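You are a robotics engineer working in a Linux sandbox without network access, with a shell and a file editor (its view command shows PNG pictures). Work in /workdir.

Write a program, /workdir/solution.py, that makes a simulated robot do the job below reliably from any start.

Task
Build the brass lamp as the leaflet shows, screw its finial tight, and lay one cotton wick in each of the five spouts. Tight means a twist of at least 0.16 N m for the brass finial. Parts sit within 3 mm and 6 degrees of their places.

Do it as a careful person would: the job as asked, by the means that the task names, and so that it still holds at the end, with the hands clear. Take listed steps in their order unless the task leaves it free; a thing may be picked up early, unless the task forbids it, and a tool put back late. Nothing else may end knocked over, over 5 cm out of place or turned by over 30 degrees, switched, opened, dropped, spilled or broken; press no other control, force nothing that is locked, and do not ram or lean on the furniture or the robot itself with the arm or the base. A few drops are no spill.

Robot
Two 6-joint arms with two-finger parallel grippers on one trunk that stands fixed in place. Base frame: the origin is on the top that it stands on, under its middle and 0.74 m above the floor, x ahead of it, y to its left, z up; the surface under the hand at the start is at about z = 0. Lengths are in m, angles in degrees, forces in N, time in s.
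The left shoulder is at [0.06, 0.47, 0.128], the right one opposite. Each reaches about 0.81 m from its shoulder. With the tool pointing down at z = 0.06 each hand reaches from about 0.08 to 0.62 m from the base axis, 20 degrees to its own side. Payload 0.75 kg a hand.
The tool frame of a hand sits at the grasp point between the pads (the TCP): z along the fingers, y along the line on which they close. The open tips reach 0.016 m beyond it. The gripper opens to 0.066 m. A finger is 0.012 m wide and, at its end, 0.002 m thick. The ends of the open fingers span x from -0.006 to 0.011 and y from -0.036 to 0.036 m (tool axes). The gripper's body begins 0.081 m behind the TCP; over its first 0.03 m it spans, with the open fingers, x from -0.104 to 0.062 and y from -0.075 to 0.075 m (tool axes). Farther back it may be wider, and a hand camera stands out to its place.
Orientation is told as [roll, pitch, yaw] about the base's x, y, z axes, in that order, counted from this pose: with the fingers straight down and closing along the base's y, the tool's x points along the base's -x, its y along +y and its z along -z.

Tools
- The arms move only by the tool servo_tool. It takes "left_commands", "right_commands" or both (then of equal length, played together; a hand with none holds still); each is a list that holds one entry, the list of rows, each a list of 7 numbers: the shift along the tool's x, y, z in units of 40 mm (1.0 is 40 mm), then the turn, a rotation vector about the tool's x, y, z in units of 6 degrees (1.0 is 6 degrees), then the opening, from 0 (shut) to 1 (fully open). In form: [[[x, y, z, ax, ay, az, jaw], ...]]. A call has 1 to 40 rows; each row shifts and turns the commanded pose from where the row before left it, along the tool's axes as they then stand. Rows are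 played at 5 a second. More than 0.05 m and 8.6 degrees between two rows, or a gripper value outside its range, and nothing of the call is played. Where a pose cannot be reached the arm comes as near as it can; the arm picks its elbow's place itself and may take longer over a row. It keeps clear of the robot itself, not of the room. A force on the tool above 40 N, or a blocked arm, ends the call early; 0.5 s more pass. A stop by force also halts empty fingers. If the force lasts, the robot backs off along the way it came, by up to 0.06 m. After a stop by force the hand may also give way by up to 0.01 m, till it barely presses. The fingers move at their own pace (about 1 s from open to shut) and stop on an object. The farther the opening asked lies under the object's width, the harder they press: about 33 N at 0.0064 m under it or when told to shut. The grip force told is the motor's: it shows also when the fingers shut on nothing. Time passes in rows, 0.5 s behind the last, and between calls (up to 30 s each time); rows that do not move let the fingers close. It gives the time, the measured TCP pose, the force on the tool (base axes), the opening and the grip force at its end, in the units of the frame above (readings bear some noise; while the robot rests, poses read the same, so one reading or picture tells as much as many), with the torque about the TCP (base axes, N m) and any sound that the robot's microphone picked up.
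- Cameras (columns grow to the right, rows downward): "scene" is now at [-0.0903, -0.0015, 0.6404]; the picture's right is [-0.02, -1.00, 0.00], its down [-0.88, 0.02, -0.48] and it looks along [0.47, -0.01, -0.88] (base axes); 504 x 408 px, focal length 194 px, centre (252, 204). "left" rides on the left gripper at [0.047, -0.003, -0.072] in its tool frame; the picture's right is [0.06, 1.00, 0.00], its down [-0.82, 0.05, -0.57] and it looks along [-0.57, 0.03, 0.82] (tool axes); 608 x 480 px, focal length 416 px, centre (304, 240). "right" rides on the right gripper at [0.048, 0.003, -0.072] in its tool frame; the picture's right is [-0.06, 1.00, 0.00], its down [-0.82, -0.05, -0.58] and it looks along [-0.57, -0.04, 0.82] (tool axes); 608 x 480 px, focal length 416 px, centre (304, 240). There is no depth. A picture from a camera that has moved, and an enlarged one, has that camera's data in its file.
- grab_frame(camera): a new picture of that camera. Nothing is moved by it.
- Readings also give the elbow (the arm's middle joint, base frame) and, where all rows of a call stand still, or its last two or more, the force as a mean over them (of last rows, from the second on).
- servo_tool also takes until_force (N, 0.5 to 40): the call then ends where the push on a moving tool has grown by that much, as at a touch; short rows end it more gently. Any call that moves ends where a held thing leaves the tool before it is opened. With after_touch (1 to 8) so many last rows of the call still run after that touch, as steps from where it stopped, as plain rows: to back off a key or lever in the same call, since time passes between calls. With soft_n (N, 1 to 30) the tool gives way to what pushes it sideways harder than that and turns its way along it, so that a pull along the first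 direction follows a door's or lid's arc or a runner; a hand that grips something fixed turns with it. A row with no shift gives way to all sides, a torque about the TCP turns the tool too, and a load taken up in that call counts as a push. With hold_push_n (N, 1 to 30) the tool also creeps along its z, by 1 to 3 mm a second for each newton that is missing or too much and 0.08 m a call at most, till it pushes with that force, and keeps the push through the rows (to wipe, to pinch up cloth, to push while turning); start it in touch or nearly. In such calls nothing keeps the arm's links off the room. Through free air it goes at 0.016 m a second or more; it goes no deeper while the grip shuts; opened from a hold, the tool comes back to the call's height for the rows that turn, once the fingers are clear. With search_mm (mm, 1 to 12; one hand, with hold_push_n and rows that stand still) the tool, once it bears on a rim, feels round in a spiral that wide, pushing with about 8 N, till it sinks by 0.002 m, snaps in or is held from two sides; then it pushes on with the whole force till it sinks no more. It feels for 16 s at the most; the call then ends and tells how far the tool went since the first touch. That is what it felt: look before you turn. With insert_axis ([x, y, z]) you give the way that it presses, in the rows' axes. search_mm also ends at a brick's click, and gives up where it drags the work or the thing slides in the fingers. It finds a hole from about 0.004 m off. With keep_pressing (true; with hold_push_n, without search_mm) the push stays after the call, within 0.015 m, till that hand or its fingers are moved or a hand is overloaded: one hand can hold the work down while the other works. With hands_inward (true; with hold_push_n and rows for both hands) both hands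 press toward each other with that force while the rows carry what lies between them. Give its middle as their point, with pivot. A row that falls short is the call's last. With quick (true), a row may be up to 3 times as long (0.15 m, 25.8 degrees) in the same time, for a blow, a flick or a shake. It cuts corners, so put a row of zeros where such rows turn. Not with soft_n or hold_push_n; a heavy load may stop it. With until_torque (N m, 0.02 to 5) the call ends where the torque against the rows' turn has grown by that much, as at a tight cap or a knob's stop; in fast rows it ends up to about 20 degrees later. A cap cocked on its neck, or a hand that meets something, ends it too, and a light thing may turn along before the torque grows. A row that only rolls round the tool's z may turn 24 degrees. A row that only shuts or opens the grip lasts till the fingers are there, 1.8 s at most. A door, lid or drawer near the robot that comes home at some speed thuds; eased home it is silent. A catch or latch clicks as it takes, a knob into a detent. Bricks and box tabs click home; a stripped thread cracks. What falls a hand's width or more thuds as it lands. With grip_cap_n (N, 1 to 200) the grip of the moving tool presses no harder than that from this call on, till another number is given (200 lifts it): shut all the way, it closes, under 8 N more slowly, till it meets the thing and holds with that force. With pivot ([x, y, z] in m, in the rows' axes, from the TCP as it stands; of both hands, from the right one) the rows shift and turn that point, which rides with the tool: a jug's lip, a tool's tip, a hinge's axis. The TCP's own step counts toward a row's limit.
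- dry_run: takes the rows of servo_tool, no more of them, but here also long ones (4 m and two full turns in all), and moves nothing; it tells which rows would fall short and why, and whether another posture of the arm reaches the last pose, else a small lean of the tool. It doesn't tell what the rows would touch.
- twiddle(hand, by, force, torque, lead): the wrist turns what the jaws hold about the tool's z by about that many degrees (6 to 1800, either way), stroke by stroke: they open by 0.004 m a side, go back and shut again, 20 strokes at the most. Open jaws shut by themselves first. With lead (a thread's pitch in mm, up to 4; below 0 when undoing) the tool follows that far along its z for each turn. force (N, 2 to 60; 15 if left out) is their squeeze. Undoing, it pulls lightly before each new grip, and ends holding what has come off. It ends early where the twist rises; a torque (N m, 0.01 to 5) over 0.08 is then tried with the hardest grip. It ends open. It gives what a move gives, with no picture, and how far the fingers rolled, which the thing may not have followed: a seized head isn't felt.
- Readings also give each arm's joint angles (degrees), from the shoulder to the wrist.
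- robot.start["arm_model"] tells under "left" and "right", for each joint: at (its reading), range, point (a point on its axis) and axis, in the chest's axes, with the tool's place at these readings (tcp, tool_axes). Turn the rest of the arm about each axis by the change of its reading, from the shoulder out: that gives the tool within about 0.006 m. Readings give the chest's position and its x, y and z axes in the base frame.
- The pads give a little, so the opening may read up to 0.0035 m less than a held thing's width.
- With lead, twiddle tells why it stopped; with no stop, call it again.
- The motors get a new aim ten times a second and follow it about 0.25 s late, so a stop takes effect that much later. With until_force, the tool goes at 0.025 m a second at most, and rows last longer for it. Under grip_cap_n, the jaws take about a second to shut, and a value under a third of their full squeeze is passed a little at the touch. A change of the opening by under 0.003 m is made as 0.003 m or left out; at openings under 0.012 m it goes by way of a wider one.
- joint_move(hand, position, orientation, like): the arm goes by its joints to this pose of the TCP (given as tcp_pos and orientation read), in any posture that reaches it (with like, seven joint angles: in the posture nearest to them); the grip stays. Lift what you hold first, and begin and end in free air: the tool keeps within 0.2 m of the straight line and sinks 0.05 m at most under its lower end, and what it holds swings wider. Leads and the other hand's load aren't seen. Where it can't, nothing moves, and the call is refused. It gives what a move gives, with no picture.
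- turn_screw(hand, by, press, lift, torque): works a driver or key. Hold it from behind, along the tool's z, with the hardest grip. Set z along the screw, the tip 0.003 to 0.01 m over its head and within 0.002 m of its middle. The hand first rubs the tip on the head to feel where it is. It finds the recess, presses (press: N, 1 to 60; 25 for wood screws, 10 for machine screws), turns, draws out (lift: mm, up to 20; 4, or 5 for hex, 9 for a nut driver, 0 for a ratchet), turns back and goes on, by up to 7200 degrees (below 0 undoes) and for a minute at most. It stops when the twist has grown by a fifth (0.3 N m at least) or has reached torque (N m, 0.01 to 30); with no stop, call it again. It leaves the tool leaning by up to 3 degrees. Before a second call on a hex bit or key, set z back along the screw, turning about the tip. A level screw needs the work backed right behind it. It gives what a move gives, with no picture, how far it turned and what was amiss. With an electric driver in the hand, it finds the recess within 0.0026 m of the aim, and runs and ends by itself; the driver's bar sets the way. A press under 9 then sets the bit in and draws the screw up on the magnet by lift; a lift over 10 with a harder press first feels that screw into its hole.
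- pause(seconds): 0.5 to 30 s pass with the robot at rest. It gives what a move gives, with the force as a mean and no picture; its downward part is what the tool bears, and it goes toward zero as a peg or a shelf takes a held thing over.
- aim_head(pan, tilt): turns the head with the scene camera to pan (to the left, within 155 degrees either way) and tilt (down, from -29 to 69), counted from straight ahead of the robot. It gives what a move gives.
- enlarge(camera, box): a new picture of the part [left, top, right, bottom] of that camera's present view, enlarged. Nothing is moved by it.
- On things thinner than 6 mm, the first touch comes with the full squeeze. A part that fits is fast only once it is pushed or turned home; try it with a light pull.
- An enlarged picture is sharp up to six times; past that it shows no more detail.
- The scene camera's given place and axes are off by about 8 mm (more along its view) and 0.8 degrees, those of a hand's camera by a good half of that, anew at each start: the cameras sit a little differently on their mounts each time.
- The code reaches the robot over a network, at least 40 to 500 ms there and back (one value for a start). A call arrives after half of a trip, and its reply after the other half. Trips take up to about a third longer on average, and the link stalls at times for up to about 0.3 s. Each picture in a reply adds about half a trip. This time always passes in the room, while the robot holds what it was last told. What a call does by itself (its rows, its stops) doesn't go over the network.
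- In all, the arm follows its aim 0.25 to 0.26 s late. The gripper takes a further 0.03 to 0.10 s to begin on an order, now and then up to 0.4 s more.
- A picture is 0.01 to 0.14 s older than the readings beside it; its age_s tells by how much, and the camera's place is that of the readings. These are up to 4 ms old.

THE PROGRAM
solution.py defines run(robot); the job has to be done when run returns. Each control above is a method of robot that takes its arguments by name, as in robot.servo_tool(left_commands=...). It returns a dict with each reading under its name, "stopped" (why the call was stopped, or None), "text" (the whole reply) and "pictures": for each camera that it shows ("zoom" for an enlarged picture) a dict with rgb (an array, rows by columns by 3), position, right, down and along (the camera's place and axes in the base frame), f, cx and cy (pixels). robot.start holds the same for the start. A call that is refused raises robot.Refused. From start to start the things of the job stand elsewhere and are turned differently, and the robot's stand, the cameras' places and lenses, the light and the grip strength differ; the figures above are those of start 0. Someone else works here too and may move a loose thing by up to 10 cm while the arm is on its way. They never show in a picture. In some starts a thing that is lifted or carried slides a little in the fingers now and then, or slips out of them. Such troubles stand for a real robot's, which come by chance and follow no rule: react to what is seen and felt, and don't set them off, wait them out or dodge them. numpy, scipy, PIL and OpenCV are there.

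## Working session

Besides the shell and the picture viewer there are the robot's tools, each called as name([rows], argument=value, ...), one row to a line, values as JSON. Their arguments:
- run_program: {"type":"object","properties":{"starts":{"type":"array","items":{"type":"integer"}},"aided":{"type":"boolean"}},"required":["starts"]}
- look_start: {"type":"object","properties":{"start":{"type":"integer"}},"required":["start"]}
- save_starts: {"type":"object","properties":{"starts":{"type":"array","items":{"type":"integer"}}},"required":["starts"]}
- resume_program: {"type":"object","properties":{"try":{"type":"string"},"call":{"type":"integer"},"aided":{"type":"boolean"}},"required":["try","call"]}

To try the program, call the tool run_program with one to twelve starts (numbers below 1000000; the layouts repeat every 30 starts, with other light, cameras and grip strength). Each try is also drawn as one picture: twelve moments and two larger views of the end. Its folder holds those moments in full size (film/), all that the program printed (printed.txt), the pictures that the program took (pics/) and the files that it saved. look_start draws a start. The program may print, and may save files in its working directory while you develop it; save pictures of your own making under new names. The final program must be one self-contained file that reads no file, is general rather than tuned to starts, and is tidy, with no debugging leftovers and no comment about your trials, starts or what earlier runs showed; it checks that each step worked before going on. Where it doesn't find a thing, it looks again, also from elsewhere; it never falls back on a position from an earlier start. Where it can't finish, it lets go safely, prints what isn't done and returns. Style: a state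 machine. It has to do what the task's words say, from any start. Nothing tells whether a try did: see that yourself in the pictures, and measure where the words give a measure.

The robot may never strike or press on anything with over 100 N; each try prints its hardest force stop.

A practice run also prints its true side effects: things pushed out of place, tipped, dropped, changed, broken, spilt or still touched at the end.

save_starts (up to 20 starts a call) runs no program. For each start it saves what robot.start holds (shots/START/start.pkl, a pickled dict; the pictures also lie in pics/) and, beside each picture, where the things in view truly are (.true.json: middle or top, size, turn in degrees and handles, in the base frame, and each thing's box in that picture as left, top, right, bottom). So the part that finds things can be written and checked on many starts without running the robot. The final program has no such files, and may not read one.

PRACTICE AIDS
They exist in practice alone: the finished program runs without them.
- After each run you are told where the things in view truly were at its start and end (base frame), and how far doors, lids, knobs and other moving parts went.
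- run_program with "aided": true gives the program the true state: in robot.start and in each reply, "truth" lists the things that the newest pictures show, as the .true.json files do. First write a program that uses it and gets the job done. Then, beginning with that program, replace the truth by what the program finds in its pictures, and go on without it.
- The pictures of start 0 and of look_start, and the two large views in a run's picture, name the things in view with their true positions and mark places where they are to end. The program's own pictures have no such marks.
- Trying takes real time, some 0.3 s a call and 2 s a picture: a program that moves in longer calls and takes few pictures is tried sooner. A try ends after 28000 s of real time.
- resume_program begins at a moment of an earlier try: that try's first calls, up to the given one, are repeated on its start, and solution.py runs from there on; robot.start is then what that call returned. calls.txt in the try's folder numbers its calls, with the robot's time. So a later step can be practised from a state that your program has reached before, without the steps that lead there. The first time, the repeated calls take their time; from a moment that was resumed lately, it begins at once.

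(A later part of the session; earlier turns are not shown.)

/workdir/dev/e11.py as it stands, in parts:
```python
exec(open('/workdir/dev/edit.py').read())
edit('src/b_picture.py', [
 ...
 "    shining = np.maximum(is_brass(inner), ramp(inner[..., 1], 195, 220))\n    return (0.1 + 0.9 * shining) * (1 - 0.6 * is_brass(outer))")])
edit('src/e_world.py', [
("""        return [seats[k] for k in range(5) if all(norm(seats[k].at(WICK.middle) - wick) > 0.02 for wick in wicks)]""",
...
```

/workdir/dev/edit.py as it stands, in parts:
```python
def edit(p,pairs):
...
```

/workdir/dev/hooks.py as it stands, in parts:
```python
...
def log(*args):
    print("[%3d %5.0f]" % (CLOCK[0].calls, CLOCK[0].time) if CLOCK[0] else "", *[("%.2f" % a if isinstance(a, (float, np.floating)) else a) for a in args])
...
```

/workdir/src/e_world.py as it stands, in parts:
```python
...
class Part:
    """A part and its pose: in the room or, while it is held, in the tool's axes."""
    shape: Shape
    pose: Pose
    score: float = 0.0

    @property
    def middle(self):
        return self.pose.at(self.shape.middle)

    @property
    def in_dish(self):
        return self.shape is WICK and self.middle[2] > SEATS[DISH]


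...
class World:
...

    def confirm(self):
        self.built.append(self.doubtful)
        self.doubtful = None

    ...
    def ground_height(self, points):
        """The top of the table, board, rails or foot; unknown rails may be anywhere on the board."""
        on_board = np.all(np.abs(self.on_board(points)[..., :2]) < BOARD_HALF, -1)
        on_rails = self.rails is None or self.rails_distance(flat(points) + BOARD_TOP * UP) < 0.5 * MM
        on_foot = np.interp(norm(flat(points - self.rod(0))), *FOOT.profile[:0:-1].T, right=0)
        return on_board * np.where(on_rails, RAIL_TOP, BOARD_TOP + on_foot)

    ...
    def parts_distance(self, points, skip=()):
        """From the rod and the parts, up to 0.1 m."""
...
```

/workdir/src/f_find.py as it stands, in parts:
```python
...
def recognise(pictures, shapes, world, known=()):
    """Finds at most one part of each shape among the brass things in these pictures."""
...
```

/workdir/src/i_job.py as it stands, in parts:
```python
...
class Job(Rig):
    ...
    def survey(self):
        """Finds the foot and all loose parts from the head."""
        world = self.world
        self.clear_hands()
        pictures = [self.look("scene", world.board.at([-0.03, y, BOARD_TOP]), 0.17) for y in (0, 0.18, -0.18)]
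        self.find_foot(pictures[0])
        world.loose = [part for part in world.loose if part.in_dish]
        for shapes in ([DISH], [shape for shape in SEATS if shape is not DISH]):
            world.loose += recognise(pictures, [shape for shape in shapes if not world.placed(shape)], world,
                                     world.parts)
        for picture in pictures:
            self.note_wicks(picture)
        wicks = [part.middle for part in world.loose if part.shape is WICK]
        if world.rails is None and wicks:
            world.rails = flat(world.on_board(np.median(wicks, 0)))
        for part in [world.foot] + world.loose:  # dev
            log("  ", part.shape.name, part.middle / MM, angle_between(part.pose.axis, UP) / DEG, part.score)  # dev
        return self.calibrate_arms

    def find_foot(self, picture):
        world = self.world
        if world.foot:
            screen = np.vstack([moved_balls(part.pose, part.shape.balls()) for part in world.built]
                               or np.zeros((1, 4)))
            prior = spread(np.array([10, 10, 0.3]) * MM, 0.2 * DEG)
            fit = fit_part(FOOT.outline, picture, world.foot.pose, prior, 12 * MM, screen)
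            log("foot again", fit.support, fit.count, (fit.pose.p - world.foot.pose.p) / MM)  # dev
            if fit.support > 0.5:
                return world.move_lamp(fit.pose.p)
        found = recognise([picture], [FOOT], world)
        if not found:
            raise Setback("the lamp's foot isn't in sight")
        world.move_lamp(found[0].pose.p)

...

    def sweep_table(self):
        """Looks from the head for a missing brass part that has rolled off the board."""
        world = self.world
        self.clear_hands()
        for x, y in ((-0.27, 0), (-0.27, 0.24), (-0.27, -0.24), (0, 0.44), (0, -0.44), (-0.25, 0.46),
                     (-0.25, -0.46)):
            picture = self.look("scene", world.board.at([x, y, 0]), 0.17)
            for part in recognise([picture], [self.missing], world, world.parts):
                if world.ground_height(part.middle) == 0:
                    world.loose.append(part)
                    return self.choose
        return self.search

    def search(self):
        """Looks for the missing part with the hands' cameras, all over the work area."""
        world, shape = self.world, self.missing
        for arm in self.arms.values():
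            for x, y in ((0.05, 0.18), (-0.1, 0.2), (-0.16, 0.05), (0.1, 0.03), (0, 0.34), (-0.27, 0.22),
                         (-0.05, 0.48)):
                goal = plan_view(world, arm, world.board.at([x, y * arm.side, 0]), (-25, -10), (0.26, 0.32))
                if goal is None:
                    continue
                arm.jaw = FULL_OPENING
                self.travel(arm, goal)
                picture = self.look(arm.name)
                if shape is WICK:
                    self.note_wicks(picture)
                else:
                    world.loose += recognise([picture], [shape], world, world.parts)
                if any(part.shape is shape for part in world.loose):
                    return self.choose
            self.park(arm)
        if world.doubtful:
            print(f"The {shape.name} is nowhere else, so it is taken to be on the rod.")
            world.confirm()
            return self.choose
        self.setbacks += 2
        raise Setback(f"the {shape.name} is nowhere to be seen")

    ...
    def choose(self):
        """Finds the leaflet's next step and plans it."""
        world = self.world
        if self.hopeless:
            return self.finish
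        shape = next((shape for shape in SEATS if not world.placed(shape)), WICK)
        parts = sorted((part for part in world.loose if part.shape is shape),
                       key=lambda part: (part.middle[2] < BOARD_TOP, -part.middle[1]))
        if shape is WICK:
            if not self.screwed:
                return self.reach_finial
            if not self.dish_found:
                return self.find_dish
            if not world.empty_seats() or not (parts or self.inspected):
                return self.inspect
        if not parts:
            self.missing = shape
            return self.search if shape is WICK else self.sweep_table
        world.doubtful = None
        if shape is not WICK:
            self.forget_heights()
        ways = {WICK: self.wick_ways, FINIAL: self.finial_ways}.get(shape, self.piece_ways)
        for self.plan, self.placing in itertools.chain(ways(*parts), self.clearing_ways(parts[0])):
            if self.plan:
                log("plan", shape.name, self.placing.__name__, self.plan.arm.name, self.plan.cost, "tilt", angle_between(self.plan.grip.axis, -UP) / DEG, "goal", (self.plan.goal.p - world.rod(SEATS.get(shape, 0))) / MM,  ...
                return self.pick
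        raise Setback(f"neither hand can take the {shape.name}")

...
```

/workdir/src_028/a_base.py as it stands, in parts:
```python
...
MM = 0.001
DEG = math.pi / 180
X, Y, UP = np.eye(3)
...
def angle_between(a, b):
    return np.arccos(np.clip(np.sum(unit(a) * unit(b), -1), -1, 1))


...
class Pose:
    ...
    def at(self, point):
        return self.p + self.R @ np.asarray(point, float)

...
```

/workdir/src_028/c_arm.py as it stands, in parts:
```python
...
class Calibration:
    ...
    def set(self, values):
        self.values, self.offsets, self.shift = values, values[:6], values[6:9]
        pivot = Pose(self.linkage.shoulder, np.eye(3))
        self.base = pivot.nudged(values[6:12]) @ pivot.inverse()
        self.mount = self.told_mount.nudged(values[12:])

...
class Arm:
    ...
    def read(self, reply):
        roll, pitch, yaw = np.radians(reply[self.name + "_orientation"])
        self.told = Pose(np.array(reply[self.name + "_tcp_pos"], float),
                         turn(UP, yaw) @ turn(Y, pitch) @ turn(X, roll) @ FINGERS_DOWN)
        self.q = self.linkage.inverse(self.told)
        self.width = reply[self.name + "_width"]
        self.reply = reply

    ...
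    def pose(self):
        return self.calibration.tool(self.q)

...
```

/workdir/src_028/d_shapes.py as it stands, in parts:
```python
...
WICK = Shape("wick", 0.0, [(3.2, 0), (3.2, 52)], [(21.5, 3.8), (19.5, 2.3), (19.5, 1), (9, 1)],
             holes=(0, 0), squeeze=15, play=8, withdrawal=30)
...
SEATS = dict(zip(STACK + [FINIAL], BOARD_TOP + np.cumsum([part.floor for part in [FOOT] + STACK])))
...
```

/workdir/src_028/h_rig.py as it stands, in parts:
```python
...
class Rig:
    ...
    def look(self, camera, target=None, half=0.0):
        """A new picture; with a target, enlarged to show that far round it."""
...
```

```bash
cd /workdir; for d in runs/028_* runs/021_*; do echo $d $(grep -A1 "dish " $d/printed.txt | grep -B1 "wick score" | grep "dish " | sed 's/.*dish //' | cut -c1-90 | tr '\n' '|'); done | cut -c1-330; sed -n 722,760p src/i_job.py | cut -c1-150
```

```text
runs/028_start76 0.90 289 [ 0.52 0.27 -0.7 ] [ 0.12 -0.52 0.08] [-1.61 0.5 0.58]|
runs/028_start77 0.94 284 [-0.51 -0.72 -0.06] [ 0.2 -0.38 -0.45] [ 0.22 1.31 -1.07]|
runs/028_start78 0.94 286 [ 0.5 0.14 -0.14] [ 0.3 -0.22 0.13] [-1.2 1.5 -0.39]|
runs/028_start80 0.91 289 [-0.28 2.26 0.2 ] [ 0.41 -0.52 0.11] [ 0.01 -0.05 -0.05]|
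runs/028_start81 0.93 289 [-1.28 0.39 -0.44] [ 0.32 -0.6 -0.03] [ 0.96 -0.98 -2.04]|
runs/028_start83 0.92 285 [-0.31 0.63 -0.91] [ 0.21 -0.6 0.13] [-1.26 0.39 0.49]|0.91 287 [-1.11 0.79 0.18] [ 0.18 -0.65 0.06] [-0.81 0.14 -0.61]|
runs/028_start84 0.95 287 [ 0.58 -0.34 -0.52] [ 0.27 -0.61 0.18] [-1.25 0.81 0.41]|
runs/028_start85 0.95 284 [ 0.7 -3.09 -0.28] [ 0.15 -0.41 -2.47] [-0.47 1.92 -0.39]|
runs/028_start86 0.93 286 [-1.3 0.36 0.09] [ 0.17 -0.63 -0.06] [ 0.65 0.4 -0.81]|0.93 286 [ 0.39 -1.65 -1.51] [ 0.18 -0.61 -0.04] [-0.68 2.08 0.6 ]|0.95 286 [ 0.06 -1.23 -1.55] [ 0.18 -0.56 0. ] [-0.66 1.85 0.69]|
runs/028_start87 0.97 284 [-0.31 0.4 -0.2 ] [ 0.17 -0.41 -0.15] [-0.06 -1.42 0.36]|0.97 283 [ 0.23 -0.33 -0.02] [ 0.17 -0.42 -0.11] [-0.55 -0.9 0.03]|
runs/028_start88 0.92 288 [ 0.29 -0.41 -0.91] [ 0.09 -0.58 -0.22] [0.21 1.48 0.56]|0.93 289 [ 0.46 0.19 -0.21] [ 0.09 -0.59 -0.17] [-0.28 0.92 0.29]|
runs/028_start89 0.94 286 [-0.47 1.58 1.28] [ 0.33 -0.57 0.7 ] [-0.71 1.12 0.14]|0.94 286 [-1.62 -0.2 0.07] [ 0.28 -0.58 0.59] [0.37 2.44 0.93]|
runs/021_start60 0.94 288 [ 0.38 -0.61 -1.47] [ 0.43 -0.35 0.16] [-2.9 -0.76 -0.63]|
runs/021_start62 0.91 289 [ 0.13 0.23 -0.69] [ 0.14 -0.52 -0.07] [0.23 1.84 0.09]|0.91 288 [-0.17 0.65 0.33] [ 0.14 -0.53 -0.1 ] [ 0.57 1.27 -1.19]|
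runs/021_start63 0.94 288 [0.39 1.86 0.59] [ 0.38 -0.55 0.46] [-0.8 -1.47 1.24]|0.93 289 [ 2.95 -0.51 1.86] [ 0.4 -0.59 0.05] [-2.18 0.63 0. ]|0.94 288 [0.78 1.21 0.18] [ 0.35 -0.56 0.07] [ 0.61 -1.12 1.86]|0.95 287 [ 1.34 -1.36 -0.31] [ 0.36 -0.56 0.04] [-0.24 1.18 2.11]|
runs/021_start64 0.95 284 [-0.67 0.28 0.39] [ 0.24 -0.33 0.02] [ 0.17 1.01 -1.02]|0.95 284 [-0.58 -0.63 0.15] [ 0.24 -0.32 0.13] [ 0.24 1.73 -0.81]|
runs/021_start65 0.93 288 [-0.26 0.13 -0.02] [ 0.27 -0.61 0.14] [-0.06 -1.82 -0.93]|
runs/021_start66 0.93 285 [ 0.45 0.67 -1.16] [ 0.05 -0.3 0.11] [0.48 0.37 0.81]|0.93 283 [ 0.48 0.09 -0.18] [ 0.09 -0.33 0.05] [ 0.52 0.86 -0.5 ]|
runs/021_start67 0.95 287 [-1.37 -0.98 -0.35] [ 0.11 -0.66 -0.29] [-0.29 -1.19 -0.39]|0.94 288 [-0.69 -0.62 -0.69] [ 0.08 -0.68 -0.3 ] [-1.05 -1.89 0. ]|0.94 288 [-0.37 -0.92 -0.67] [ 0.12 -0.71 -0.28] [-1.51 -1.44 -0.03]|
runs/021_start68 0.95 284 [-0.51 -0.1 0.43] [ 0.2 -0.36 -0.21] [ 0.02 -1.08 -1.52]|0.96 283 [-0.26 -0.65 0.27] [ 0.17 -0.4 -0.23] [-0.03 -0.59 -1.39]|
runs/021_start70 0.93 289 [0.2 0.81 0.86] [ 0.28 -0.39 0.02] [ 0.65 -0.98 -1.43]|
runs/021_start71 0.94 285 [-0.77 0.25 -0.7 ] [ 0. -0.54 0.09] [-0.31 -1.64 -1.16]|
runs/021_start74 0.92 289 [ 0.46 0.03 -0.66] [ 0.21 -0.42 -0.13] [-0.76 -0.22 0.12]|
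runs/021_start75 0.95 286 [ 0.64 -0.27 -1.22] [ 0.27 -0.6 -0.22] [-1.33 0.72 0.83]|0.94 285 [-0.72 -0.12 -0.68] [ 0. -0.49 -0.3 ] [-0.41 1.27 -0.15]|0.95 286 [-0.46 -0.82 -0.38] [ 0.29 -0.6 -0.12] [ 0.18 1.12 -0. ]|0.94 283 [-0.36 -0.03 -1.12] [-0.03 -0.51 -0.19] [-0.41 1.27 -0. ]|0.96 285 [-0.69 -0.52 -0.44] [ 0.25 -0.64 -0.25]
    def finial_screen(self):
        return moved_balls(self.world.placed(FINIAL).pose, FINIAL.balls())

    def fit_dish(self, arm, picture, shift, yaw):
        """The dish in a hand's picture, within about that shift and yaw; notes if it was nudged round."""
        pose = self.world.placed(DISH).pose.shifted(arm.bias)
        prior = spread(shift * np.array([1, 1, 0.6]), np.array([0.4 * DEG, 0.4 * DEG, yaw]))
        screen = np.vstack([self.hand_screen(arm), self.finial_screen()])
        fits = [fit_part(DISH.bowl_outline, picture, pose @ Pose.upright(np.zeros(3), start * DEG), prior,
                         2 * shift, screen) for start in range(-8, 9, 2)]
        fit = max(fits, key=lambda fit: fit.support - 0.3 * abs(fit.pose.minus(pose)[5]))
        log("dish", fit.support, fit.count, fit.pose.minus(pose)[:3] / MM, fit.pose.minus(pose)[3:] / DEG, arm.bias / MM)  # dev
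        keep(picture=picture, shape=DISH.name, pose=pose, fit=fit.pose, screen=screen, kind="dish", wick=arm.held and arm.load_pose)  # dev
        if fit.support > 0.45 and abs(fit.pose.minus(pose)[5]) > 2 * DEG:
            self.world.turn_dish(fit.pose.minus(pose)[5])
        return fit

    def sight_dish(self, arm, picture, point):
        """Corrects the planned seat, and where this arm finds a point of the dish, by its view of the rim."""
        dish = self.world.placed(DISH)
        seat, point = dish.pose.inverse() @ self.plan.goal, dish.pose.inverse().at(point)
        fit = self.fit_dish(arm, picture, 1.5 * MM, 1 * DEG)
        self.plan.goal = dish.pose @ seat
        shift = fit.pose.at(point) - dish.pose.at(point) - arm.bias
        if fit.support > 0.4 and fit.count > 12 and norm(shift) < 6 * MM:
            arm.bias = arm.bias + shift

    def sight_wick(self, arm):
        """Sees where the spout is, and how the wick above it sits in the fingers."""
        picture = self.look(arm.name)
        self.sight_dish(arm, picture, self.plan.goal.at(WICK.middle))
        fit = fit_held_wick(picture, arm.load_pose, self.finial_screen())
        log("held wick", fit.support, fit.count, (fit.pose.p - arm.load_pose.p) @ fit.pose.R / MM)  # dev
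        if fit.count >= 14 and fit.support > 0.45 + norm(fit.pose.p - arm.load_pose.p) / 0.015:
            arm.held.pose = arm.pose.inverse() @ fit.pose

    def lay_wick(self):
        """Lines the held wick up with its spout and lets it go just above it.
```

```bash
cd /workdir; for i in $(seq 1 100); do if pgrep -f dev/mock.py >/dev/null; then sleep 4; else break; fi; done; for f in /tmp/mock_slide_3.txt /tmp/mock_slide_13.txt /tmp/mock_drop3_7.txt /tmp/mock_drop8_22.txt; do echo == $f; grep -n "Setback\|Traceback\|Error\|RESULT\|Not done\|is built\|mock" $f | cut -c1-170; done
```

```text
== /tmp/mock_slide_3.txt
264:Setback: the top sleeve and the rod aren't seen well enough
295:Setback: the top sleeve and the rod aren't seen well enough
326:Setback: the top sleeve and the rod aren't seen well enough
357:Setback: the top sleeve and the rod aren't seen well enough
388:Setback: the top sleeve and the rod aren't seen well enough
407:Setback: the top sleeve isn't seen where it was
427:Not done: the top sleeve isn't on the lamp; the finial isn't on the lamp; the finial wasn't felt to be tight; 5 of the spouts have no wick in place.
429:RESULT 3 built 8 tight False loose ['wick', 'wick', 'wick', 'wick', 'wick', 'finial'] time 753 cpu 201 calls 447
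== /tmp/mock_slide_13.txt
387:  (mock wick miss [-0.37 -0.64 -2.74] )
401:  (mock wick miss [ 1.14  0.21 -0.73] )
415:  (mock wick miss [ 0.2  -0.37  0.52] )
429:  (mock wick miss [-0.34 -1.42  0.42] )
443:  (mock wick miss [-1.32 -1.97 -0.24] )
468:  (mock wick miss [ 0.84 -1.39 -0.76] )
483:The lamp is built.
485:RESULT 13 built 14 tight True loose [] time 855 cpu 215 calls 520
== /tmp/mock_drop3_7.txt
100:  (mock drop)
102:Setback: the left arm was stopped: the held thing left the tool
394:  (mock wick miss [-0.1  -0.74 -4.24] )
408:  (mock wick miss [ 0.07  0.5  -0.8 ] )
425:  (mock wick miss [-0.35 -0.67  1.01] )
438:  (mock wick miss [-0.31  0.38 -0.87] )
444:  (mock touch left [ -2.9  134.04   6.5 ] )
445:  (mock touch left [ -2.9  134.04   6.5 ] )
456:  (mock wick miss [-2.9   1.12  4.01] )
485:  (mock wick miss [ 0.97 -2.42  4.46] )
500:The lamp is built.
502:RESULT 7 built 14 tight True loose [] time 811 cpu 230 calls 490
== /tmp/mock_drop8_22.txt
236:  (mock drop)
238:Setback: the left arm was stopped: the held thing left the tool
381:  (mock wick miss [-0.73  0.99 -0.98] )
397:  (mock wick miss [-0.25 -0.35 -0.72] )
413:  (mock wick miss [ 0.25 -0.79  2.35] )
427:  (mock wick miss [0.43 0.08 0.51] )
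441:  (mock wick miss [0.24 0.02 2.27] )
456:The lamp is built.
458:RESULT 22 built 14 tight True loose [] time 775 cpu 227 calls 450
```

```bash
cd /workdir; sed -n 238,266p /tmp/mock_slide_3.txt | cut -c1-200; grep -n "sleeve" -A14 runs/021_start63/printed.txt | grep "sight" | tail -6 | cut -c1-200
```

```text
[264   466] foot again 1.00 63 [ 0.19  0.   -0.14]
[264   466]    foot [375.13 -27.89  28.  ] 0.00 0.00
[264   466]    wick [ 265.6  -132.51   23.2 ] 90.00 0.00
[264   466]    wick [ 265.2  -167.51   23.2 ] 90.00 0.00
[264   466]    wick [ 265.52 -202.4    23.2 ] 90.00 0.00
[264   466]    wick [ 265.36 -237.37   23.2 ] 90.00 0.00
[264   466]    wick [ 265.44 -272.34   23.2 ] 90.00 0.00
[264   466] STATE calibrate_arms
[264   466] STATE choose
[264   466] STATE sweep_table
[265   466] STATE choose
[265   466] plan top sleeve thread left 1.64 tilt 60.00 goal [0. 0. 1.] [-81.  46.  64.  -0. 100.  -0.] [-68.  18.  86.  60.  39. -75.]
[265   466] STATE pick
[267   472] close look 0.52 [-0.47 -0.34  2.45] [ 0.1   0.01 -1.9 ]
[269   476]      settle [-0.01  0.37  0.85]
[270   477] closed 23.95 23.00 25.00
[270   477] STATE lift
[272   478] in hand 0.43 0.50 50 [ 1.68 -0.23  1.95] [-0.01 -1.01  0.02] 23.95
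[272   478] STATE thread
[274   483] in hand 0.45 0.50 50 [-3.66  1.17  5.77] [-0.37  4.23  0.63] 23.95
[275   485]      settle [0.48 0.88 1.49]
[276   485]   sight left sup 0.53 n 50 rod 0.20 0.157 miss -0.27 (model -1.04) lean -1.0 (-0.0) dz 0.9 [-0.48 -0.88]
[278   489]   sight right sup 0.27 n 78 rod -0.20 0.133 miss -3.26 (model 0.05) lean -3.0 (-0.1) dz 1.1 [ 0.98 -0.22]
[280   491]   sight right sup 0.14 n 72 rod 0.00 0.135 miss -3.53 (model -0.05) lean -3.6 (-0.1) dz 2.1 [ 0.84 -0.54]
[282   493]   sight right sup 0.16 n 81 rod -0.40 0.128 miss -2.66 (model 0.14) lean -2.4 (-0.0) dz 2.5 [0.99 0.13]
[284   496]   sight right sup 0.29 n 70 rod 0.00 0.132 miss -3.39 (model -0.09) lean -4.2 (-0.1) dz 2.2 [ 0.74 -0.67]
Setback: the top sleeve and the rod aren't seen well enough
[284   496] STATE recover
[286   498] STATE put_back
262-[270   489]   sight left sup 0.73 n 80 rod 1.10 0.259 miss -1.75 (model -0.62) lean 0.2 (0.1) dz 0.3 [-0.44 -0.9 ]
263-[272   492]   sight right sup 0.66 n 65 rod 1.30 0.266 miss 0.57 (model 0.57) lean 0.4 (0.1) dz 2.7 [ 0.98 -0.19]
```

```bash
cd /workdir; sed -n 1,24p /tmp/mock_slide_3.txt | cut -c1-200; grep -n "plan\|sweep\|search" /tmp/mock_slide_3.txt | cut -c1-150; sed -n 1,20p runs/021_start63/printed.txt | cut -c1-150
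```

```text
[  0     0] STATE orient
[  1     0] board [ 0.35 -0.03  0.  ] 0.86
[  6     8] board [ 0.35 -0.03  0.  ] 0.86
[  6     8] STATE survey
[  9     8]    foot [374.94 -27.89  28.  ] 0.00 0.00
[  9     8]    oil dish [ 401.64 -212.29   24.31] 0.32 1.06
[  9     8]    small collar [260.42 239.32  17.51] 0.05 1.05
[  9     8]    vase piece [461.84 119.39  34.63] 0.04 1.03
[  9     8]    large collar [199.6  121.76  13.51] 21.46 1.03
[  9     8]    flared piece [372.63  79.69  24.54] 0.03 1.02
[  9     8]    bell piece [402.35 236.95  28.02] 0.14 1.02
[  9     8]    stem bead [282.32 177.49  22.07] 0.04 1.01
[  9     8]    top sleeve [282.24  66.84  21.13] 0.04 1.00
[  9     8]    wick [ 265.6  -132.51   23.2 ] 90.00 0.00
[  9     8]    wick [ 265.2  -167.51   23.2 ] 90.00 0.00
[  9     8]    wick [ 265.52 -202.4    23.2 ] 90.00 0.00
[  9     8]    wick [ 265.36 -237.37   23.2 ] 90.00 0.00
[  9     8]    wick [ 265.44 -272.34   23.2 ] 90.00 0.00
[  9     8] STATE calibrate_arms
[ 11    12] cal 1 1.00 [-0.05 -0.01  0.   -0.16 -0.   -0.1 ]
[ 13    17] cal 2 1.00 [ 0.03  0.01  0.04 -0.06 -0.09  0.05]
[ 15    21] cal 3 1.00 [-0.01  0.09  0.03 -0.1  -0.03 -0.04]
[ 17    25] cal 4 1.00 [ 0.01  0.13  0.24 -0.05 -0.17  0.03]
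[ 20    36] cal 5 1.00 [-0.03  0.16  0.32  0.03 -0.16 -0.02]
37:[ 40    88] plan bell piece thread left 1.19 tilt 55.00 goal [0. 0. 1.] [ -56.   34.   91.   48.   88. -133.] [-72.  36.  81.  65.  53. -99.]
67:[ 72   140] plan large collar thread left 1.12 tilt 55.00 goal [0. 0. 1.] [-54.  27.  99. -28.  77. 138.] [-42.  38.  76. -62.  60.  99.]
93:[ 99   186] plan vase piece thread left 0.64 tilt 35.00 goal [0. 0. 1.] [ -53.   41.   65.   36.   78. -103.] [-62.  27.  76.  17.  46. -30.]
120:[129   243] plan small collar thread left 0.81 tilt 30.00 goal [0. 0. 1.] [-30.  10. 124. -32.  62. 129.] [-55.  28.  69.  -9.  54.  19.]
146:[157   288] plan stem bead thread left 1.08 tilt 35.00 goal [0. 0. 1.] [ -70.   21.  109.   36.   68. -129.] [-64.  28.  69.  23.  55. -42.]
170:[182   328] plan flared piece thread left 0.65 tilt 35.00 goal [0. 0. 1.] [-38.  39.  73. -35.  78. 113.] [-52.  26.  66. -18.  58.  34.]
194:[207   369] plan oil dish thread right 3.61 tilt 23.51 goal [0. 0. 1.] [ 54.  12. 116. -29.  44.   1.] [ 64.  16.  74. -15.  72. -37.]
216:[232   409] plan top sleeve thread left 1.16 tilt 35.00 goal [0. 0. 1.] [ -73.   41.   73.   29.   88. -130.] [-64.  27.  59.  21.  65. -38.]
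247:[264   466] STATE sweep_table
249:[265   466] plan top sleeve thread left 1.64 tilt 60.00 goal [0. 0. 1.] [-81.  46.  64.  -0. 100.  -0.] [-68.  18.  86.  60.  39. -75.]
278:[298   517] STATE sweep_table
280:[299   517] plan top sleeve thread left 1.66 tilt 60.00 goal [0. 0. 1.] [-81.  46.  64.   0. 100.   0.] [-43.  25.  76. -61.  57.  83.]
309:[332   568] STATE sweep_table
311:[333   568] plan top sleeve thread left 2.17 tilt 60.00 goal [ 0.  0. 10.] [-81.  46.  64.   0. 100.   0.] [-74.  34.  58.  60.  75. -85.]
340:[366   622] STATE sweep_table
342:[367   622] plan top sleeve thread left 3.01 tilt 60.00 goal [ 0.  0. 10.] [-82.  45.  65.   0. 100.   1.] [-52.  13.  91. -44.  23.  51.]
371:[400   674] STATE sweep_table
373:[401   674] plan top sleeve thread left 2.97 tilt 60.00 goal [0. 0. 1.] [-81.  45.  66.  -0.  99.   0.] [-40.  38.  53. -60.  81.  86.]
402:[434   731] STATE sweep_table
404:[435   731] plan top sleeve thread left 2.93 tilt 55.00 goal [0. 0. 1.] [-81.  49.  60.  -0. 106.  -1.] [-60.  14.  89.  22.  24. -26.]
419:[443   743] STATE sweep_table
421:[444   743] plan top sleeve thread right 3.83 tilt 60.00 goal [0. 0. 1.] [ 75.  28.  99.  37.  35. 131.] [ 65.   9. 100. -64.  34.  79.]
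424:The top sleeve lies otherwise than planned for.
[  0     0] STATE orient
[  1     0] board [ 0.35 -0.02  0.  ] 0.83
[  6     7] board [ 0.35 -0.02  0.  ] 0.83
[  6     7] STATE survey
[  9     7]    foot [373.76 -15.38  28.  ] 0.00 0.00
[  9     7]    oil dish [ 401.8  -195.51   24.5 ] 0.31 0.99
[  9     7]    bell piece [400.97 251.87  27.95] 0.18 1.04
[  9     7]    vase piece [461.77 133.59  34.42] 0.08 1.01
[  9     7]    top sleeve [280.04  79.4   20.92] 0.05 1.00
[  9     7]    flared piece [371.38  92.94  24.64] 0.21 1.00
[  9     7]    stem bead [279.75 190.77  21.89] 0.09 0.99
[  9     7]    small collar [257.36 252.94  17.6 ] 0.19 0.94
[  9     7]    large collar [196.5  133.72  13.54] 24.39 0.90
[  9     7]    wick [ 263.83 -121.18   23.2 ] 90.00 0.00
[  9     7]    wick [ 263.65 -156.19   23.2 ] 90.00 0.00
[  9     7]    wick [ 263.64 -191.24   23.2 ] 90.00 0.00
[  9     7]    wick [ 263.82 -226.16   23.2 ] 90.00 0.00
[  9     7]    wick [ 264.28 -261.2    23.2 ] 90.00 0.00
[  9     7] STATE calibrate_arms
[ 11    15] cal 1 0.95 [-0.07 -0.19 -0.08  2.54  0.06 -1.29]
```

```bash
cd /workdir; cat > /tmp/e_d.py <<'EOF'
exec(open('/workdir/dev/edit.py').read())
edit('src/e_world.py', [
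('''    def confirm(self):
''','''    @property
    def unseen(self):
        """The shapes of the brass parts that are known neither on the lamp nor lying about."""
        return [shape for shape in SEATS if all(part.shape is not shape for part in self.built + self.loose)]

    def confirm(self):
''')])
edit('src/i_job.py', [
(('    def sweep_table(self):','    def search(self):'),''),
('''            return self.search if shape is WICK else self.sweep_table
''','''            return self.search
'''),
('''                    world.loose += recognise([picture], [shape], world, world.parts)
''','''                    world.loose += recognise([picture], world.unseen, world, world.parts)
'''),
('''part.score)  # dev
        return self.calibrate_arms
''','''part.score)  # dev
        return self.sweep_table

    def sweep_table(self):
        """Looks over the open table for brass parts that aren't on the board."""
        world = self.world
        for x, y in ((-0.27, 0), (-0.27, 0.24), (-0.27, -0.24), (0, 0.44), (0, -0.44), (-0.25, 0.46),
                     (-0.25, -0.46)):
            if not world.unseen:
                break
            picture = self.look("scene", world.board.at([x, y, 0]), 0.17)
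            for part in recognise([picture], world.unseen, world, world.parts):
                log("   swept", part.shape.name, part.middle / MM, angle_between(part.pose.axis, UP) / DEG, part.score)  # dev
                if world.ground_height(part.middle) == 0 and world.parts_distance(part.middle[None]) > 8 * MM:
                    world.loose.append(part)
        return self.calibrate_arms
''')])
EOF
python /tmp/e_d.py; python dev/build.py; (for a in "slide 3" "drop8 22"; do (OMP_NUM_THREADS=1 timeout 500 python dev/mock.py $a > "/tmp/mock_${a// /_}.txt" 2>&1 &) ; done); sleep 20; head -22 /tmp/mock_slide_3.txt; grep -n "search" runs/02[189]*/printed.txt | cut -c1-120; python - <<'EOF'
import json,glob
for n in range(30):
    f=glob.glob(f'/workdir/shots/{n}/pics/*scene.true.json')
    if not f: continue
    t=json.load(open(f[0]))
    if n==3: print(str(t)[:1500])
EOF
```

```text
2974 lines
runs/021_start63/printed.txt:273:[281   507] STATE search
runs/021_start75/printed.txt:537:[551   998] STATE search
runs/021_start75/printed.txt:572:[574  1045] STATE search
runs/021_start75/printed.txt:607:[597  1091] STATE search
{'time_s': 0.0, 'things': [{'name': 'brass lamp foot', 'centre': [0.378, -0.028, 0.12], 'size': [0.132, 0.132, 0.217], 'yaw': 90.0, 'tilt': 0, 'foot_top_z': [0.012, 0.229], 'box': [261, 127, 300, 194]}, {'name': 'brass bell piece', 'centre': [0.406, 0.238, 0.028], 'size': [0.052, 0.049, 0.032], 'yaw': -166.0, 'tilt': 0, 'foot_top_z': [0.012, 0.044], 'box': [198, 153, 213, 168]}, {'name': 'brass large collar', 'centre': [0.202, 0.122, 0.013], 'size': [0.054, 0.051, 0.011], 'yaw': -88.0, 'tilt': 23, 'foot_top_z': [-0.002, 0.029], 'box': [218, 209, 236, 227]}, {'name': 'brass vase piece', 'centre': [0.466, 0.12, 0.035], 'size': [0.038, 0.036, 0.045], 'yaw':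 7.0, 'tilt': 0, 'foot_top_z': [0.012, 0.057], 'box': [237, 141, 246, 155]}, {'name': 'brass small collar', 'centre': [0.263, 0.24, 0.018], 'size': [0.04, 0.038, 0.011], 'yaw': -70.0, 'tilt': 0, 'foot_top_z': [0.012, 0.023], 'box': [188, 190, 201, 202]}, {'name': 'brass stem bead', 'centre': [0.285, 0.178, 0.022], 'size': [0.03, 0.029, 0.02], 'yaw': -64.0, 'tilt': 0, 'foot_top_z': [0.012, 0.032], 'box': [210, 187, 220, 196]}, {'name': 'brass flared piece', 'centre': [0.376, 0.08, 0.025], 'size': [0.044, 0.042, 0.025], 'yaw': 10.0, 'tilt': 0, 'foot_top_z': [0.012, 0.037], 'box': [242, 164, 256, 177]}, {'name': 'brass top sleeve', 'centre': [0.285, 0.067, 0.021], 'size': [0.023, 0.022, 0.018], 'yaw': 96.0, 'tilt': 0, 'foot_top_z': [0.012, 0.03], 'box': [245, 192, 253, 200]}, {'name': 'brass oil dish', 'centre': [0.405, -0.213, 0
```

```bash
cd /workdir; sleep 100; head -22 /tmp/mock_slide_3.txt | cut -c1-150; sed -n 262,290p runs/021_start63/printed.txt | cut -c1-170; cat dev/t81.py | head -30; python - <<'EOF'
import pickle,numpy as np,glob
for f in glob.glob('/tmp/t81_0*.pkl'):
    try:
        d=pickle.load(open(f,'rb')); print(f,type(d),len(d)); print(d[0] if isinstance(d,list) else '')
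    except Exception as e: print(f,e)
EOF
```

```text
[  0     0] STATE orient
[  1     0] board [ 0.35 -0.03  0.  ] 0.86
[  6     8] board [ 0.35 -0.03  0.  ] 0.86
[  6     8] STATE survey
[  9     8]    foot [374.94 -27.89  28.  ] 0.00 0.00
[  9     8]    oil dish [ 401.64 -212.29   24.31] 0.32 1.06
[  9     8]    small collar [260.42 239.32  17.51] 0.05 1.05
[  9     8]    vase piece [461.84 119.39  34.63] 0.04 1.03
[  9     8]    large collar [199.6  121.76  13.51] 21.46 1.03
[  9     8]    flared piece [372.63  79.69  24.54] 0.03 1.02
[  9     8]    bell piece [402.35 236.95  28.02] 0.14 1.02
[  9     8]    stem bead [282.32 177.49  22.07] 0.04 1.01
[  9     8]    top sleeve [282.24  66.84  21.13] 0.04 1.00
[  9     8]    wick [ 265.6  -132.51   23.2 ] 90.00 0.00
[  9     8]    wick [ 265.2  -167.51   23.2 ] 90.00 0.00
[  9     8]    wick [ 265.52 -202.4    23.2 ] 90.00 0.00
[  9     8]    wick [ 265.36 -237.37   23.2 ] 90.00 0.00
[  9     8]    wick [ 265.44 -272.34   23.2 ] 90.00 0.00
[  9     8] STATE sweep_table
[ 10     8]    swept finial [123.98  25.09  11.76] 90.48 0.90
[ 10     8] STATE calibrate_arms
[ 12    12] cal 1 1.00 [-0.05 -0.01  0.   -0.16 -0.   -0.1 ]
[270   489]   sight left sup 0.73 n 80 rod 1.10 0.259 miss -1.75 (model -0.62) lean 0.2 (0.1) dz 0.3 [-0.44 -0.9 ]
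[272   492]   sight right sup 0.66 n 65 rod 1.30 0.266 miss 0.57 (model 0.57) lean 0.4 (0.1) dz 2.7 [ 0.98 -0.19]
[272   492] aligned [ 1.24  1.57 -1.92] (array([-0.44,  0.9 ,  0.  ]), 0.00028920892829033257) lean [ 0.34 -0.15]
[273   494]      settle [0.56 0.13 1.02]
[274   496]   down to -6.5 [-0.49  0.06  1.21] [6.1, -12.5, 3.7]
[275   498]   down to -17.5 [-0.95 -0.87  7.04] [5.7, -11.3, 5.4]
[276   501]   wiggled [ -0.6   -0.57 -14.49] from -10.5
[277   502]   down to -17.5 [-0.51 -0.32 -1.63] [-1.9, 1.5, 0.2]
[278   503]   down to -26.1 [ 0.1  -0.76  3.39] [4.2, -9.6, 2.9]
[281   507] seated 0.40 86 [-1.31 -0.05 -0.01]
[281   507] STATE choose
[281   507] STATE search
[287   514] STATE choose
[287   514] plan finial set_down right 5.90 tilt 60.00 goal [  -4.4  -239.81 -206.  ] [ 73.  24. 106.  43.  32. 130.] [ 57.  31. 103. -48.  88. 143.]
[287   514] STATE pick
[289   525] close look 0.77 [0.52 1.03 2.73] [-0.4  -0.05  0.5 ]
[291   528]      settle [-1.04  0.14 -0.14]
[292   530] closed 22.90 23.60 20.20
[294   531] in hand 0.71 0.69 107 [ 0.01  0.93 -0.09] [ 0.02 -0.13 -0.04] 22.90
[294   531] STATE set_down
[296   536] in hand 0.62 0.62 107 [1.25 0.61 0.12] [ 0.19  0.8  -0.33] 22.90
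[300   542] STATE choose
[300   542] plan finial start_finial right 0.65 tilt 20.00 goal [ 0.  0. 11.] [ 41.  18. 107. -18.  65. 126.] [53. 25. 53.  3. 83.  1.]
[300   542] STATE pick
[302   546] close look 0.75 [1.07 1.23 1.25] [ 0.28  0.54 -0.91]
[304   550]      settle [-0.11  0.88  0.09]
[305   551] closed 22.70 23.60 19.90
[307   552] in hand 0.80 0.79 96 [-1.41  1.31 -0.6 ] [ 0.17 -3.8  -0.06] 22.70
[307   552] STATE start_finial
exec(open('/workdir/dev/rec.py').read().split("if __name__")[0])
out=[]
for d in sorted(glob.glob('/workdir/runs/%s_*'%sys.argv[1])):
    r=Run(os.path.basename(d))
    for e in r.kept:
        if e.get('kind')!='dish': continue
        pic=r.picture(e['picture']); pose=P(e['pose']); top=r.record[e['call']-1][0]=='enlarge'
        shift,yaw=(4*MM,3*DEG) if top else (1.5*MM,1*DEG)
        prior=spread(shift*np.array([1,1,0.6]),np.array([0.4*DEG,0.4*DEG,yaw]))
        row=[]
        for t in (0,-2,2,-4,4,-6,6,-8,8):
            f=fit_part(DISH.bowl_outline,pic,pose@Pose.upright(np.zeros(3),t*DEG),prior,2*shift,e['screen'])
            row.append((f.support,f.count,*(f.pose.minus(pose)[:3]/MM),f.pose.minus(pose)[5]/DEG))
        out.append((d[-2:],e['call'],top,np.array(row)))
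pickle.dump(out,open('/tmp/t81_%s.pkl'%sys.argv[1],'wb'))
/tmp/t81_021.pkl <class 'list'> 116
('60', 413, False, array([[ 8.33433133e-01,  9.60000000e+01, -2.36483015e-01,
         4.63203536e-01, -1.67635062e+00, -5.35744326e-02],
       [ 8.25096688e-01,  9.60000000e+01, -2.60001713e-01,
         4.94007699e-01, -1.71364102e+00, -1.39680671e-01],
       [ 8.27360776e-01,  9.60000000e+01, -1.58980151e-01,
         3.64864108e-01, -1.53777992e+00,  6.19947380e-02],
       [ 7.67730326e-01,  9.40000000e+01, -7.42914192e-02,
         8.08468295e-01, -1.88963410e+00, -2.22530167e+00],
       [ 7.37526670e-01,  9.30000000e+01, -9.80005922e-02,
         3.57343051e-01, -1.56068022e+00,  2.03021748e+00],
       [ 7.15612163e-01,  9.10000000e+01, -2.37080214e-01,
         6.91471096e-01, -1.82053874e+00, -3.07162818e+00],
       [ 6.93251600e-01,  9.30000000e+01, -8.01593516e-02,
         7.99698880e-01, -1.95316676e+00,  2.70965891e+00],
       [ 6.86892703e-01,  9.60000000e+01, -4.24073273e-02,
         1.11936285e+00, -2.11956155e+00, -9.27869399e+00],
       [ 6.42252026e-01,  8.90000000e+01, -1.97130781e-01,
         1.23615076e+00, -2.34522766e+00,  9.75210783e+00]]))
/tmp/t81_028.pkl <class 'list'> 94
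('76', 364, False, array([[ 7.36148791e-01,  1.47000000e+02,  1.73427011e-01,
         9.96859376e-01,  3.97970893e-01,  4.14800399e-02],
       [ 6.74392681e-01,  1.48000000e+02,  1.09133498e-01,
         1.02851743e+00,  1.71316146e-01, -1.82951873e+00],
       [ 7.40451646e-01,  1.47000000e+02,  1.88906078e-01,
         9.91795412e-01,  4.14645730e-01,  8.98590119e-02],
       [ 6.65075266e-01,  1.46000000e+02,  1.23537702e-01,
         1.05648897e+00,  1.56419039e-01, -2.16111450e+00],
       [ 7.41443084e-01,  1.46000000e+02,  1.54012927e-01,
         1.01051430e+00,  2.52136535e-01,  2.77639069e-01],
       [ 6.48128608e-01,  1.43000000e+02,  8.66634377e-02,
         1.08540333e+00,  1.89866578e-01, -4.10132217e+00],
       [ 6.23219037e-01,  1.46000000e+02,  1.35610968e-01,
         1.01232676e+00,  3.73260631e-01,  4.27102168e+00],
       [ 6.30458976e-01,  1.40000000e+02,  1.40928737e-01,
         1.05243500e+00,  1.14896060e-01, -1.15223101e+01],
       [ 5.93129560e-01,  1.47000000e+02,  2.37168002e-01,
         9.66996934e-01,  5.34114154e-01,  8.58284714e+00]]))
```

```bash
cd /workdir; python - <<'EOF'
import pickle,numpy as np
D=pickle.load(open('/tmp/t81_021.pkl','rb'))+pickle.load(open('/tmp/t81_028.pkl','rb'))
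ys=[]
for s,c,top,a in D:
    k=np.argmax(a[:,0]-0.3*np.abs(np.radians(a[:,5]))); ys.append(a[k,5])
    if abs(a[k,5])>1.5: print(s,c,top,'chosen',a[k].round(2),'plain',a[0].round(2))
print(len(ys),np.std(ys))
EOF
grep -n "Setback\|Traceback\|Error\|RESULT\|Not done\|is built\|mock\|swept" /tmp/mock_slide_3.txt /tmp/mock_drop8_22.txt | cut -c1-170
```

```text
62 475 False chosen [  0.52 138.     0.72  -0.78  -1.03  -1.62] plain [ 5.0e-01  1.4e+02  7.2e-01 -9.1e-01 -9.0e-01  1.3e-01]
63 480 False chosen [  0.48 103.     0.44   4.5    1.46   1.91] plain [ 4.60e-01  1.02e+02  7.40e-01  4.49e+00  1.14e+00 -9.00e-02]
63 533 False chosen [  0.53 141.    -1.71   0.75  -0.55   2.19] plain [  0.53 141.    -1.71   0.75  -0.55   2.19]
64 452 False chosen [ 7.20e-01  1.15e+02  1.20e-01 -8.00e-02 -1.05e+00 -1.52e+00] plain [ 7.20e-01  1.15e+02  1.20e-01 -8.00e-02 -1.05e+00 -1.52e+00]
66 413 False chosen [  0.68 129.    -0.19   0.61  -0.77   1.72] plain [  0.67 132.    -0.35   0.58   0.76   0.23]
67 435 False chosen [  0.64 113.    -1.91   1.26  -0.92  -1.53] plain [  0.62 114.    -1.85   1.34  -0.93  -1.22]
67 495 False chosen [ 8.20e-01  9.40e+01 -1.00e-02 -5.00e-02  5.70e-01  1.88e+00] plain [7.9e-01 9.3e+01 1.0e-02 1.7e-01 7.3e-01 1.5e+00]
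68 380 False chosen [  0.68 110.     0.28   1.06  -1.69  -1.64] plain [  0.67 110.     0.3    1.09  -1.21   0.51]
77 382 False chosen [  0.68 138.     0.33   2.44  -1.16  -1.98] plain [  0.68 138.     0.32   2.43  -1.2   -1.91]
81 451 False chosen [ 0.44 98.    0.49  1.08 -2.29 -1.86] plain [ 3.30e-01  9.40e+01  5.00e-02  2.17e+00  1.01e+00 -3.40e-01]
85 453 True chosen [ 9.60e-01  2.83e+02  7.00e-01 -3.09e+00 -2.80e-01 -2.49e+00] plain [ 9.50e-01  2.84e+02  7.00e-01 -3.09e+00 -2.80e-01 -2.47e+00]
89 436 False chosen [  0.52 134.     1.11  -1.81  -0.83   1.74] plain [  0.52 134.     1.13  -1.81  -0.8    1.72]
89 478 False chosen [ 5.30e-01  1.27e+02  4.00e-02 -3.10e-01 -8.90e-01  1.74e+00] plain [ 5.30e-01  1.27e+02  6.00e-02 -3.00e-01 -8.70e-01  1.71e+00]
210 0.5677727067959504
/tmp/mock_slide_3.txt:20:[ 10     8]    swept finial [123.98  25.09  11.76] 90.48 0.90
/tmp/mock_slide_3.txt:248:[266   466]    swept finial [123.98  25.09  11.76] 90.48 0.90
/tmp/mock_slide_3.txt:392:  (mock wick miss [ 3.06 -1.03  0.01] )
/tmp/mock_slide_3.txt:406:  (mock wick miss [-0.64  0.67 -0.28] )
/tmp/mock_slide_3.txt:420:  (mock wick slides)
/tmp/mock_slide_3.txt:421:  (mock wick miss [-2.16  1.72 -2.37] )
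/tmp/mock_slide_3.txt:435:  (mock wick miss [ 0.55 -0.76  0.48] )
/tmp/mock_slide_3.txt:451:  (mock wick slides)
/tmp/mock_slide_3.txt:452:  (mock wick miss [-2.31 -2.57  1.58] )
/tmp/mock_slide_3.txt:479:  (mock wick miss [-0.32 -0.02  0.6 ] )
/tmp/mock_slide_3.txt:490:  (mock wick miss [-0.56  0.08  1.73] )
/tmp/mock_slide_3.txt:502:  (mock wick miss [ 0.38 -2.13  1.25] )
/tmp/mock_slide_3.txt:526:  (mock wick miss [ 2.06 -5.16  1.96] )
/tmp/mock_slide_3.txt:541:The lamp is built.
/tmp/mock_slide_3.txt:543:RESULT 3 built 14 tight True loose [] time 1007 cpu 124 calls 575
/tmp/mock_drop8_22.txt:238:  (mock drop)
/tmp/mock_drop8_22.txt:240:Setback: the left arm was stopped: the held thing left the tool
```

```bash
cd /workdir; sed -n 453,543p /tmp/mock_slide_3.txt | cut -c1-190
```

```text
[517   890] STATE choose
[517   890] STATE inspect
[519   896] dish 0.97 287 [0.25 0.18 0.01] [ 0.04 -0.1  -0.05] [-0.53 -0.51 -0.17]
[519   896]   wick score 0.96
[519   896]   wick score 0.95
[519   896]   wick score 0.94
[519   896]   wick score 0.93
[519   896]   wick score 0.90
[519   896]   wick off [ 0.01 -0.    2.02] 0.20
[519   896]   wick off [0.03 0.26 3.38] 0.76
[519   896]   wick off [-0.18 -3.29 -0.26] 0.35
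[519   896]   wick off [-0.16  0.79 -0.29] 0.35
[519   896]   wick off [-0.31  0.24 -2.28] 0.35
[519   896] STATE choose
[519   896] plan wick lay_wick left 8.49 tilt 75.00 goal [  4.21  19.55 203.9 ] [ -58.   30.   50.   10.   82. -131.] [ -58.   30.   50.   10.   82. -131.]
[519   896] STATE pick
[522   907] dish 0.96 117 [-0.14  0.02  0.03] [ 0.02  0.06 -0.09] [-0.29 -0.11 -0.5 ]
[524   911]      settle [-0.21  1.19 -0.95]
[525   912]      settle [ 0.03  0.29 -0.03]
[526   913] closed 5.95 6.40 25.00
[526   913] STATE lift
[527   914] STATE lay_wick
[529   918]      settle [-0.44 -0.53  0.75]
[530   919]      settle [ 0.94 -0.01  0.84]
[531   921]      settle [ 1.04 -0.31  0.24]
[532   922]      settle [0.04 0.5  0.64]
  (mock wick miss [-0.32 -0.02  0.6 ] )
[534   925] STATE choose
[534   925] plan wick lay_wick right 3.08 tilt 70.00 goal [-14.9  -13.34 203.9 ] [56. 24. 58. -2. 89. 14.] [56. 24. 58. -2. 88. 14.]
[534   925] STATE pick
[537   932] dish 0.25 125 [ 0.2   0.28 -0.41] [0.14 0.19 0.3 ] [-0.53 -0.51 -0.17]
[539   935]      settle [-0.52  0.06  0.3 ]
[540   936] closed 5.95 6.40 25.00
[540   936] STATE lift
[541   938] STATE lay_wick
[543   941]      settle [0.1  0.39 0.86]
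[544   943]      settle [-0.29  0.39 -0.04]
  (mock wick miss [-0.56  0.08  1.73] )
[546   945] STATE choose
[546   945] plan wick lay_wick right 2.93 tilt 75.00 goal [  8.09 -18.29 203.9 ] [ 51.  27.  53.   1.  88. -65.] [ 51.  27.  53.   0.  88. -65.]
[546   945] STATE pick
[548   949] dish 0.73 135 [ 0.29 -0.14 -0.03] [-0.04 -0.14 -0.14] [-0.53 -0.51 -0.17]
[550   953]      settle [ 0.81 -0.83  0.65]
[551   954] closed 5.70 6.40 25.00
[551   954] STATE lift
[552   955] STATE lay_wick
[554   959]      settle [-0.81 -0.57  1.16]
[555   960]      settle [ 0.45 -0.76  2.25]
[556   962]      settle [-0.25  0.14  0.65]
  (mock wick miss [ 0.38 -2.13  1.25] )
[558   964] STATE choose
[558   964] STATE inspect
[560   968] dish 0.97 286 [0.1  0.36 0.05] [ 0.04 -0.11 -0.04] [-0.39 -0.68 -0.13]
[560   968]   wick score 0.96
[560   968]   wick score 0.95
[560   968]   wick score 0.94
[560   968]   wick score 0.93
[560   968]   wick score 0.87
[560   968]   wick off [ 0.01 -0.    2.02] 0.20
[560   968]   wick off [-0.16 -0.35 -0.13] 0.35
[560   968]   wick off [-0.16  0.35 -0.13] 0.35
[560   968]   wick off [-0.16  0.79 -0.29] 0.35
[560   968]   wick off [-0.32 -0.46 -2.39] 0.35
[560   968] STATE choose
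[560   968] plan wick lay_wick right 4.14 tilt 75.00 goal [  8.47 -19.15 203.9 ] [ 50.  27.  54.   1.  88. 114.] [ 50.  27.  54.   0.  88. 114.]
[560   968] STATE pick
[563   978] dish 0.92 125 [-0.12  0.26 -0.1 ] [-0.04 -0.07 -0.08] [-0.39 -0.68 -0.13]
[565   982]      settle [-0.49 -0.14 -0.77]
[566   983] closed 5.95 6.40 25.00
[566   983] STATE lift
[567   984] STATE lay_wick
[568   987]      settle [-0.49 -0.42  0.32]
[569   988]      settle [ 0.02 -0.07  0.51]
  (mock wick miss [ 2.06 -5.16  1.96] )
[571   991] STATE choose
[571   991] STATE inspect
[574  1000] dish 0.97 286 [0.32 0.11 0.05] [ 0.05 -0.13 -0.03] [-0.59 -0.43 -0.19]
[574  1000]   wick score 0.96
[574  1000]   wick score 0.95
[574  1000]   wick score 0.94
[574  1000]   wick score 0.93
[574  1000]   wick score 0.81
[574  1000]   wick off [ 0.01 -0.    2.02] 0.20
[574  1000]   wick off [-0.16 -0.35 -0.13] 0.35
[574  1000]   wick off [-0.16  0.35 -0.13] 0.35
[574  1000]   wick off [-0.16  0.79 -0.29] 0.35
[574  1000]   wick off [-0.16 -0.1  -0.18] 0.35
[574  1000] STATE finish
The lamp is built.
[575  1007] STATE end
RESULT 3 built 14 tight True loose [] time 1007 cpu 124 calls 575
```

```bash
cd /workdir; rm -f /tmp/mock/*.png; PICS=1 OMP_NUM_THREADS=1 timeout 400 python dev/mock.py slide 3 > /tmp/mock_slide_3b.txt 2>&1; grep -n "mock wick\|RESULT" /tmp/mock_slide_3b.txt /tmp/mock_drop8_22.txt | cut -c1-160; ls /tmp/mock | tail -8; python - <<'EOF'
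import cv2,numpy as np,re
t=open('/tmp/mock_slide_3b.txt').read()
cs=sorted(set(int(m) for m in re.findall(r'\[\s*(\d+)\s+\d+\]\s+wick score',t)))
import os
ims=[]
for c in cs:
    for k in (c,c-1,c+1):
        if os.path.exists('/tmp/mock/%03d.png'%k): ims.append(cv2.imread('/tmp/mock/%03d.png'%k)); break
print(cs,len(ims)); cv2.imwrite('/workdir/pics/mockw.png',np.hstack([cv2.resize(i,(608,480)) for i in ims]))
EOF
```

```text
/tmp/mock_slide_3b.txt:392:  (mock wick miss [ 3.06 -1.03  0.01] )
/tmp/mock_slide_3b.txt:406:  (mock wick miss [-0.64  0.67 -0.28] )
/tmp/mock_slide_3b.txt:420:  (mock wick slides)
/tmp/mock_slide_3b.txt:421:  (mock wick miss [-2.16  1.72 -2.37] )
/tmp/mock_slide_3b.txt:435:  (mock wick miss [ 0.55 -0.76  0.48] )
/tmp/mock_slide_3b.txt:451:  (mock wick slides)
/tmp/mock_slide_3b.txt:452:  (mock wick miss [-2.31 -2.57  1.58] )
/tmp/mock_slide_3b.txt:479:  (mock wick miss [-0.32 -0.02  0.6 ] )
/tmp/mock_slide_3b.txt:490:  (mock wick miss [-0.56  0.08  1.73] )
/tmp/mock_slide_3b.txt:502:  (mock wick miss [ 0.38 -2.13  1.25] )
/tmp/mock_slide_3b.txt:526:  (mock wick miss [ 2.06 -5.16  1.96] )
/tmp/mock_slide_3b.txt:543:RESULT 3 built 14 tight True loose [] time 1007 cpu 100 calls 575
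/tmp/mock_drop8_22.txt:385:  (mock wick miss [-0.73  0.99 -0.98] )
/tmp/mock_drop8_22.txt:401:  (mock wick miss [-0.25 -0.35 -0.72] )
/tmp/mock_drop8_22.txt:417:  (mock wick miss [ 0.25 -0.79  2.35] )
/tmp/mock_drop8_22.txt:431:  (mock wick miss [0.43 0.08 0.51] )
/tmp/mock_drop8_22.txt:445:  (mock wick miss [0.24 0.02 2.27] )
/tmp/mock_drop8_22.txt:462:RESULT 22 built 14 tight True loose [] time 775 cpu 141 calls 450
519.png
522.png
537.png
548.png
560.png
563.png
574.png
rec.pkl
[519, 560, 574] 3
```

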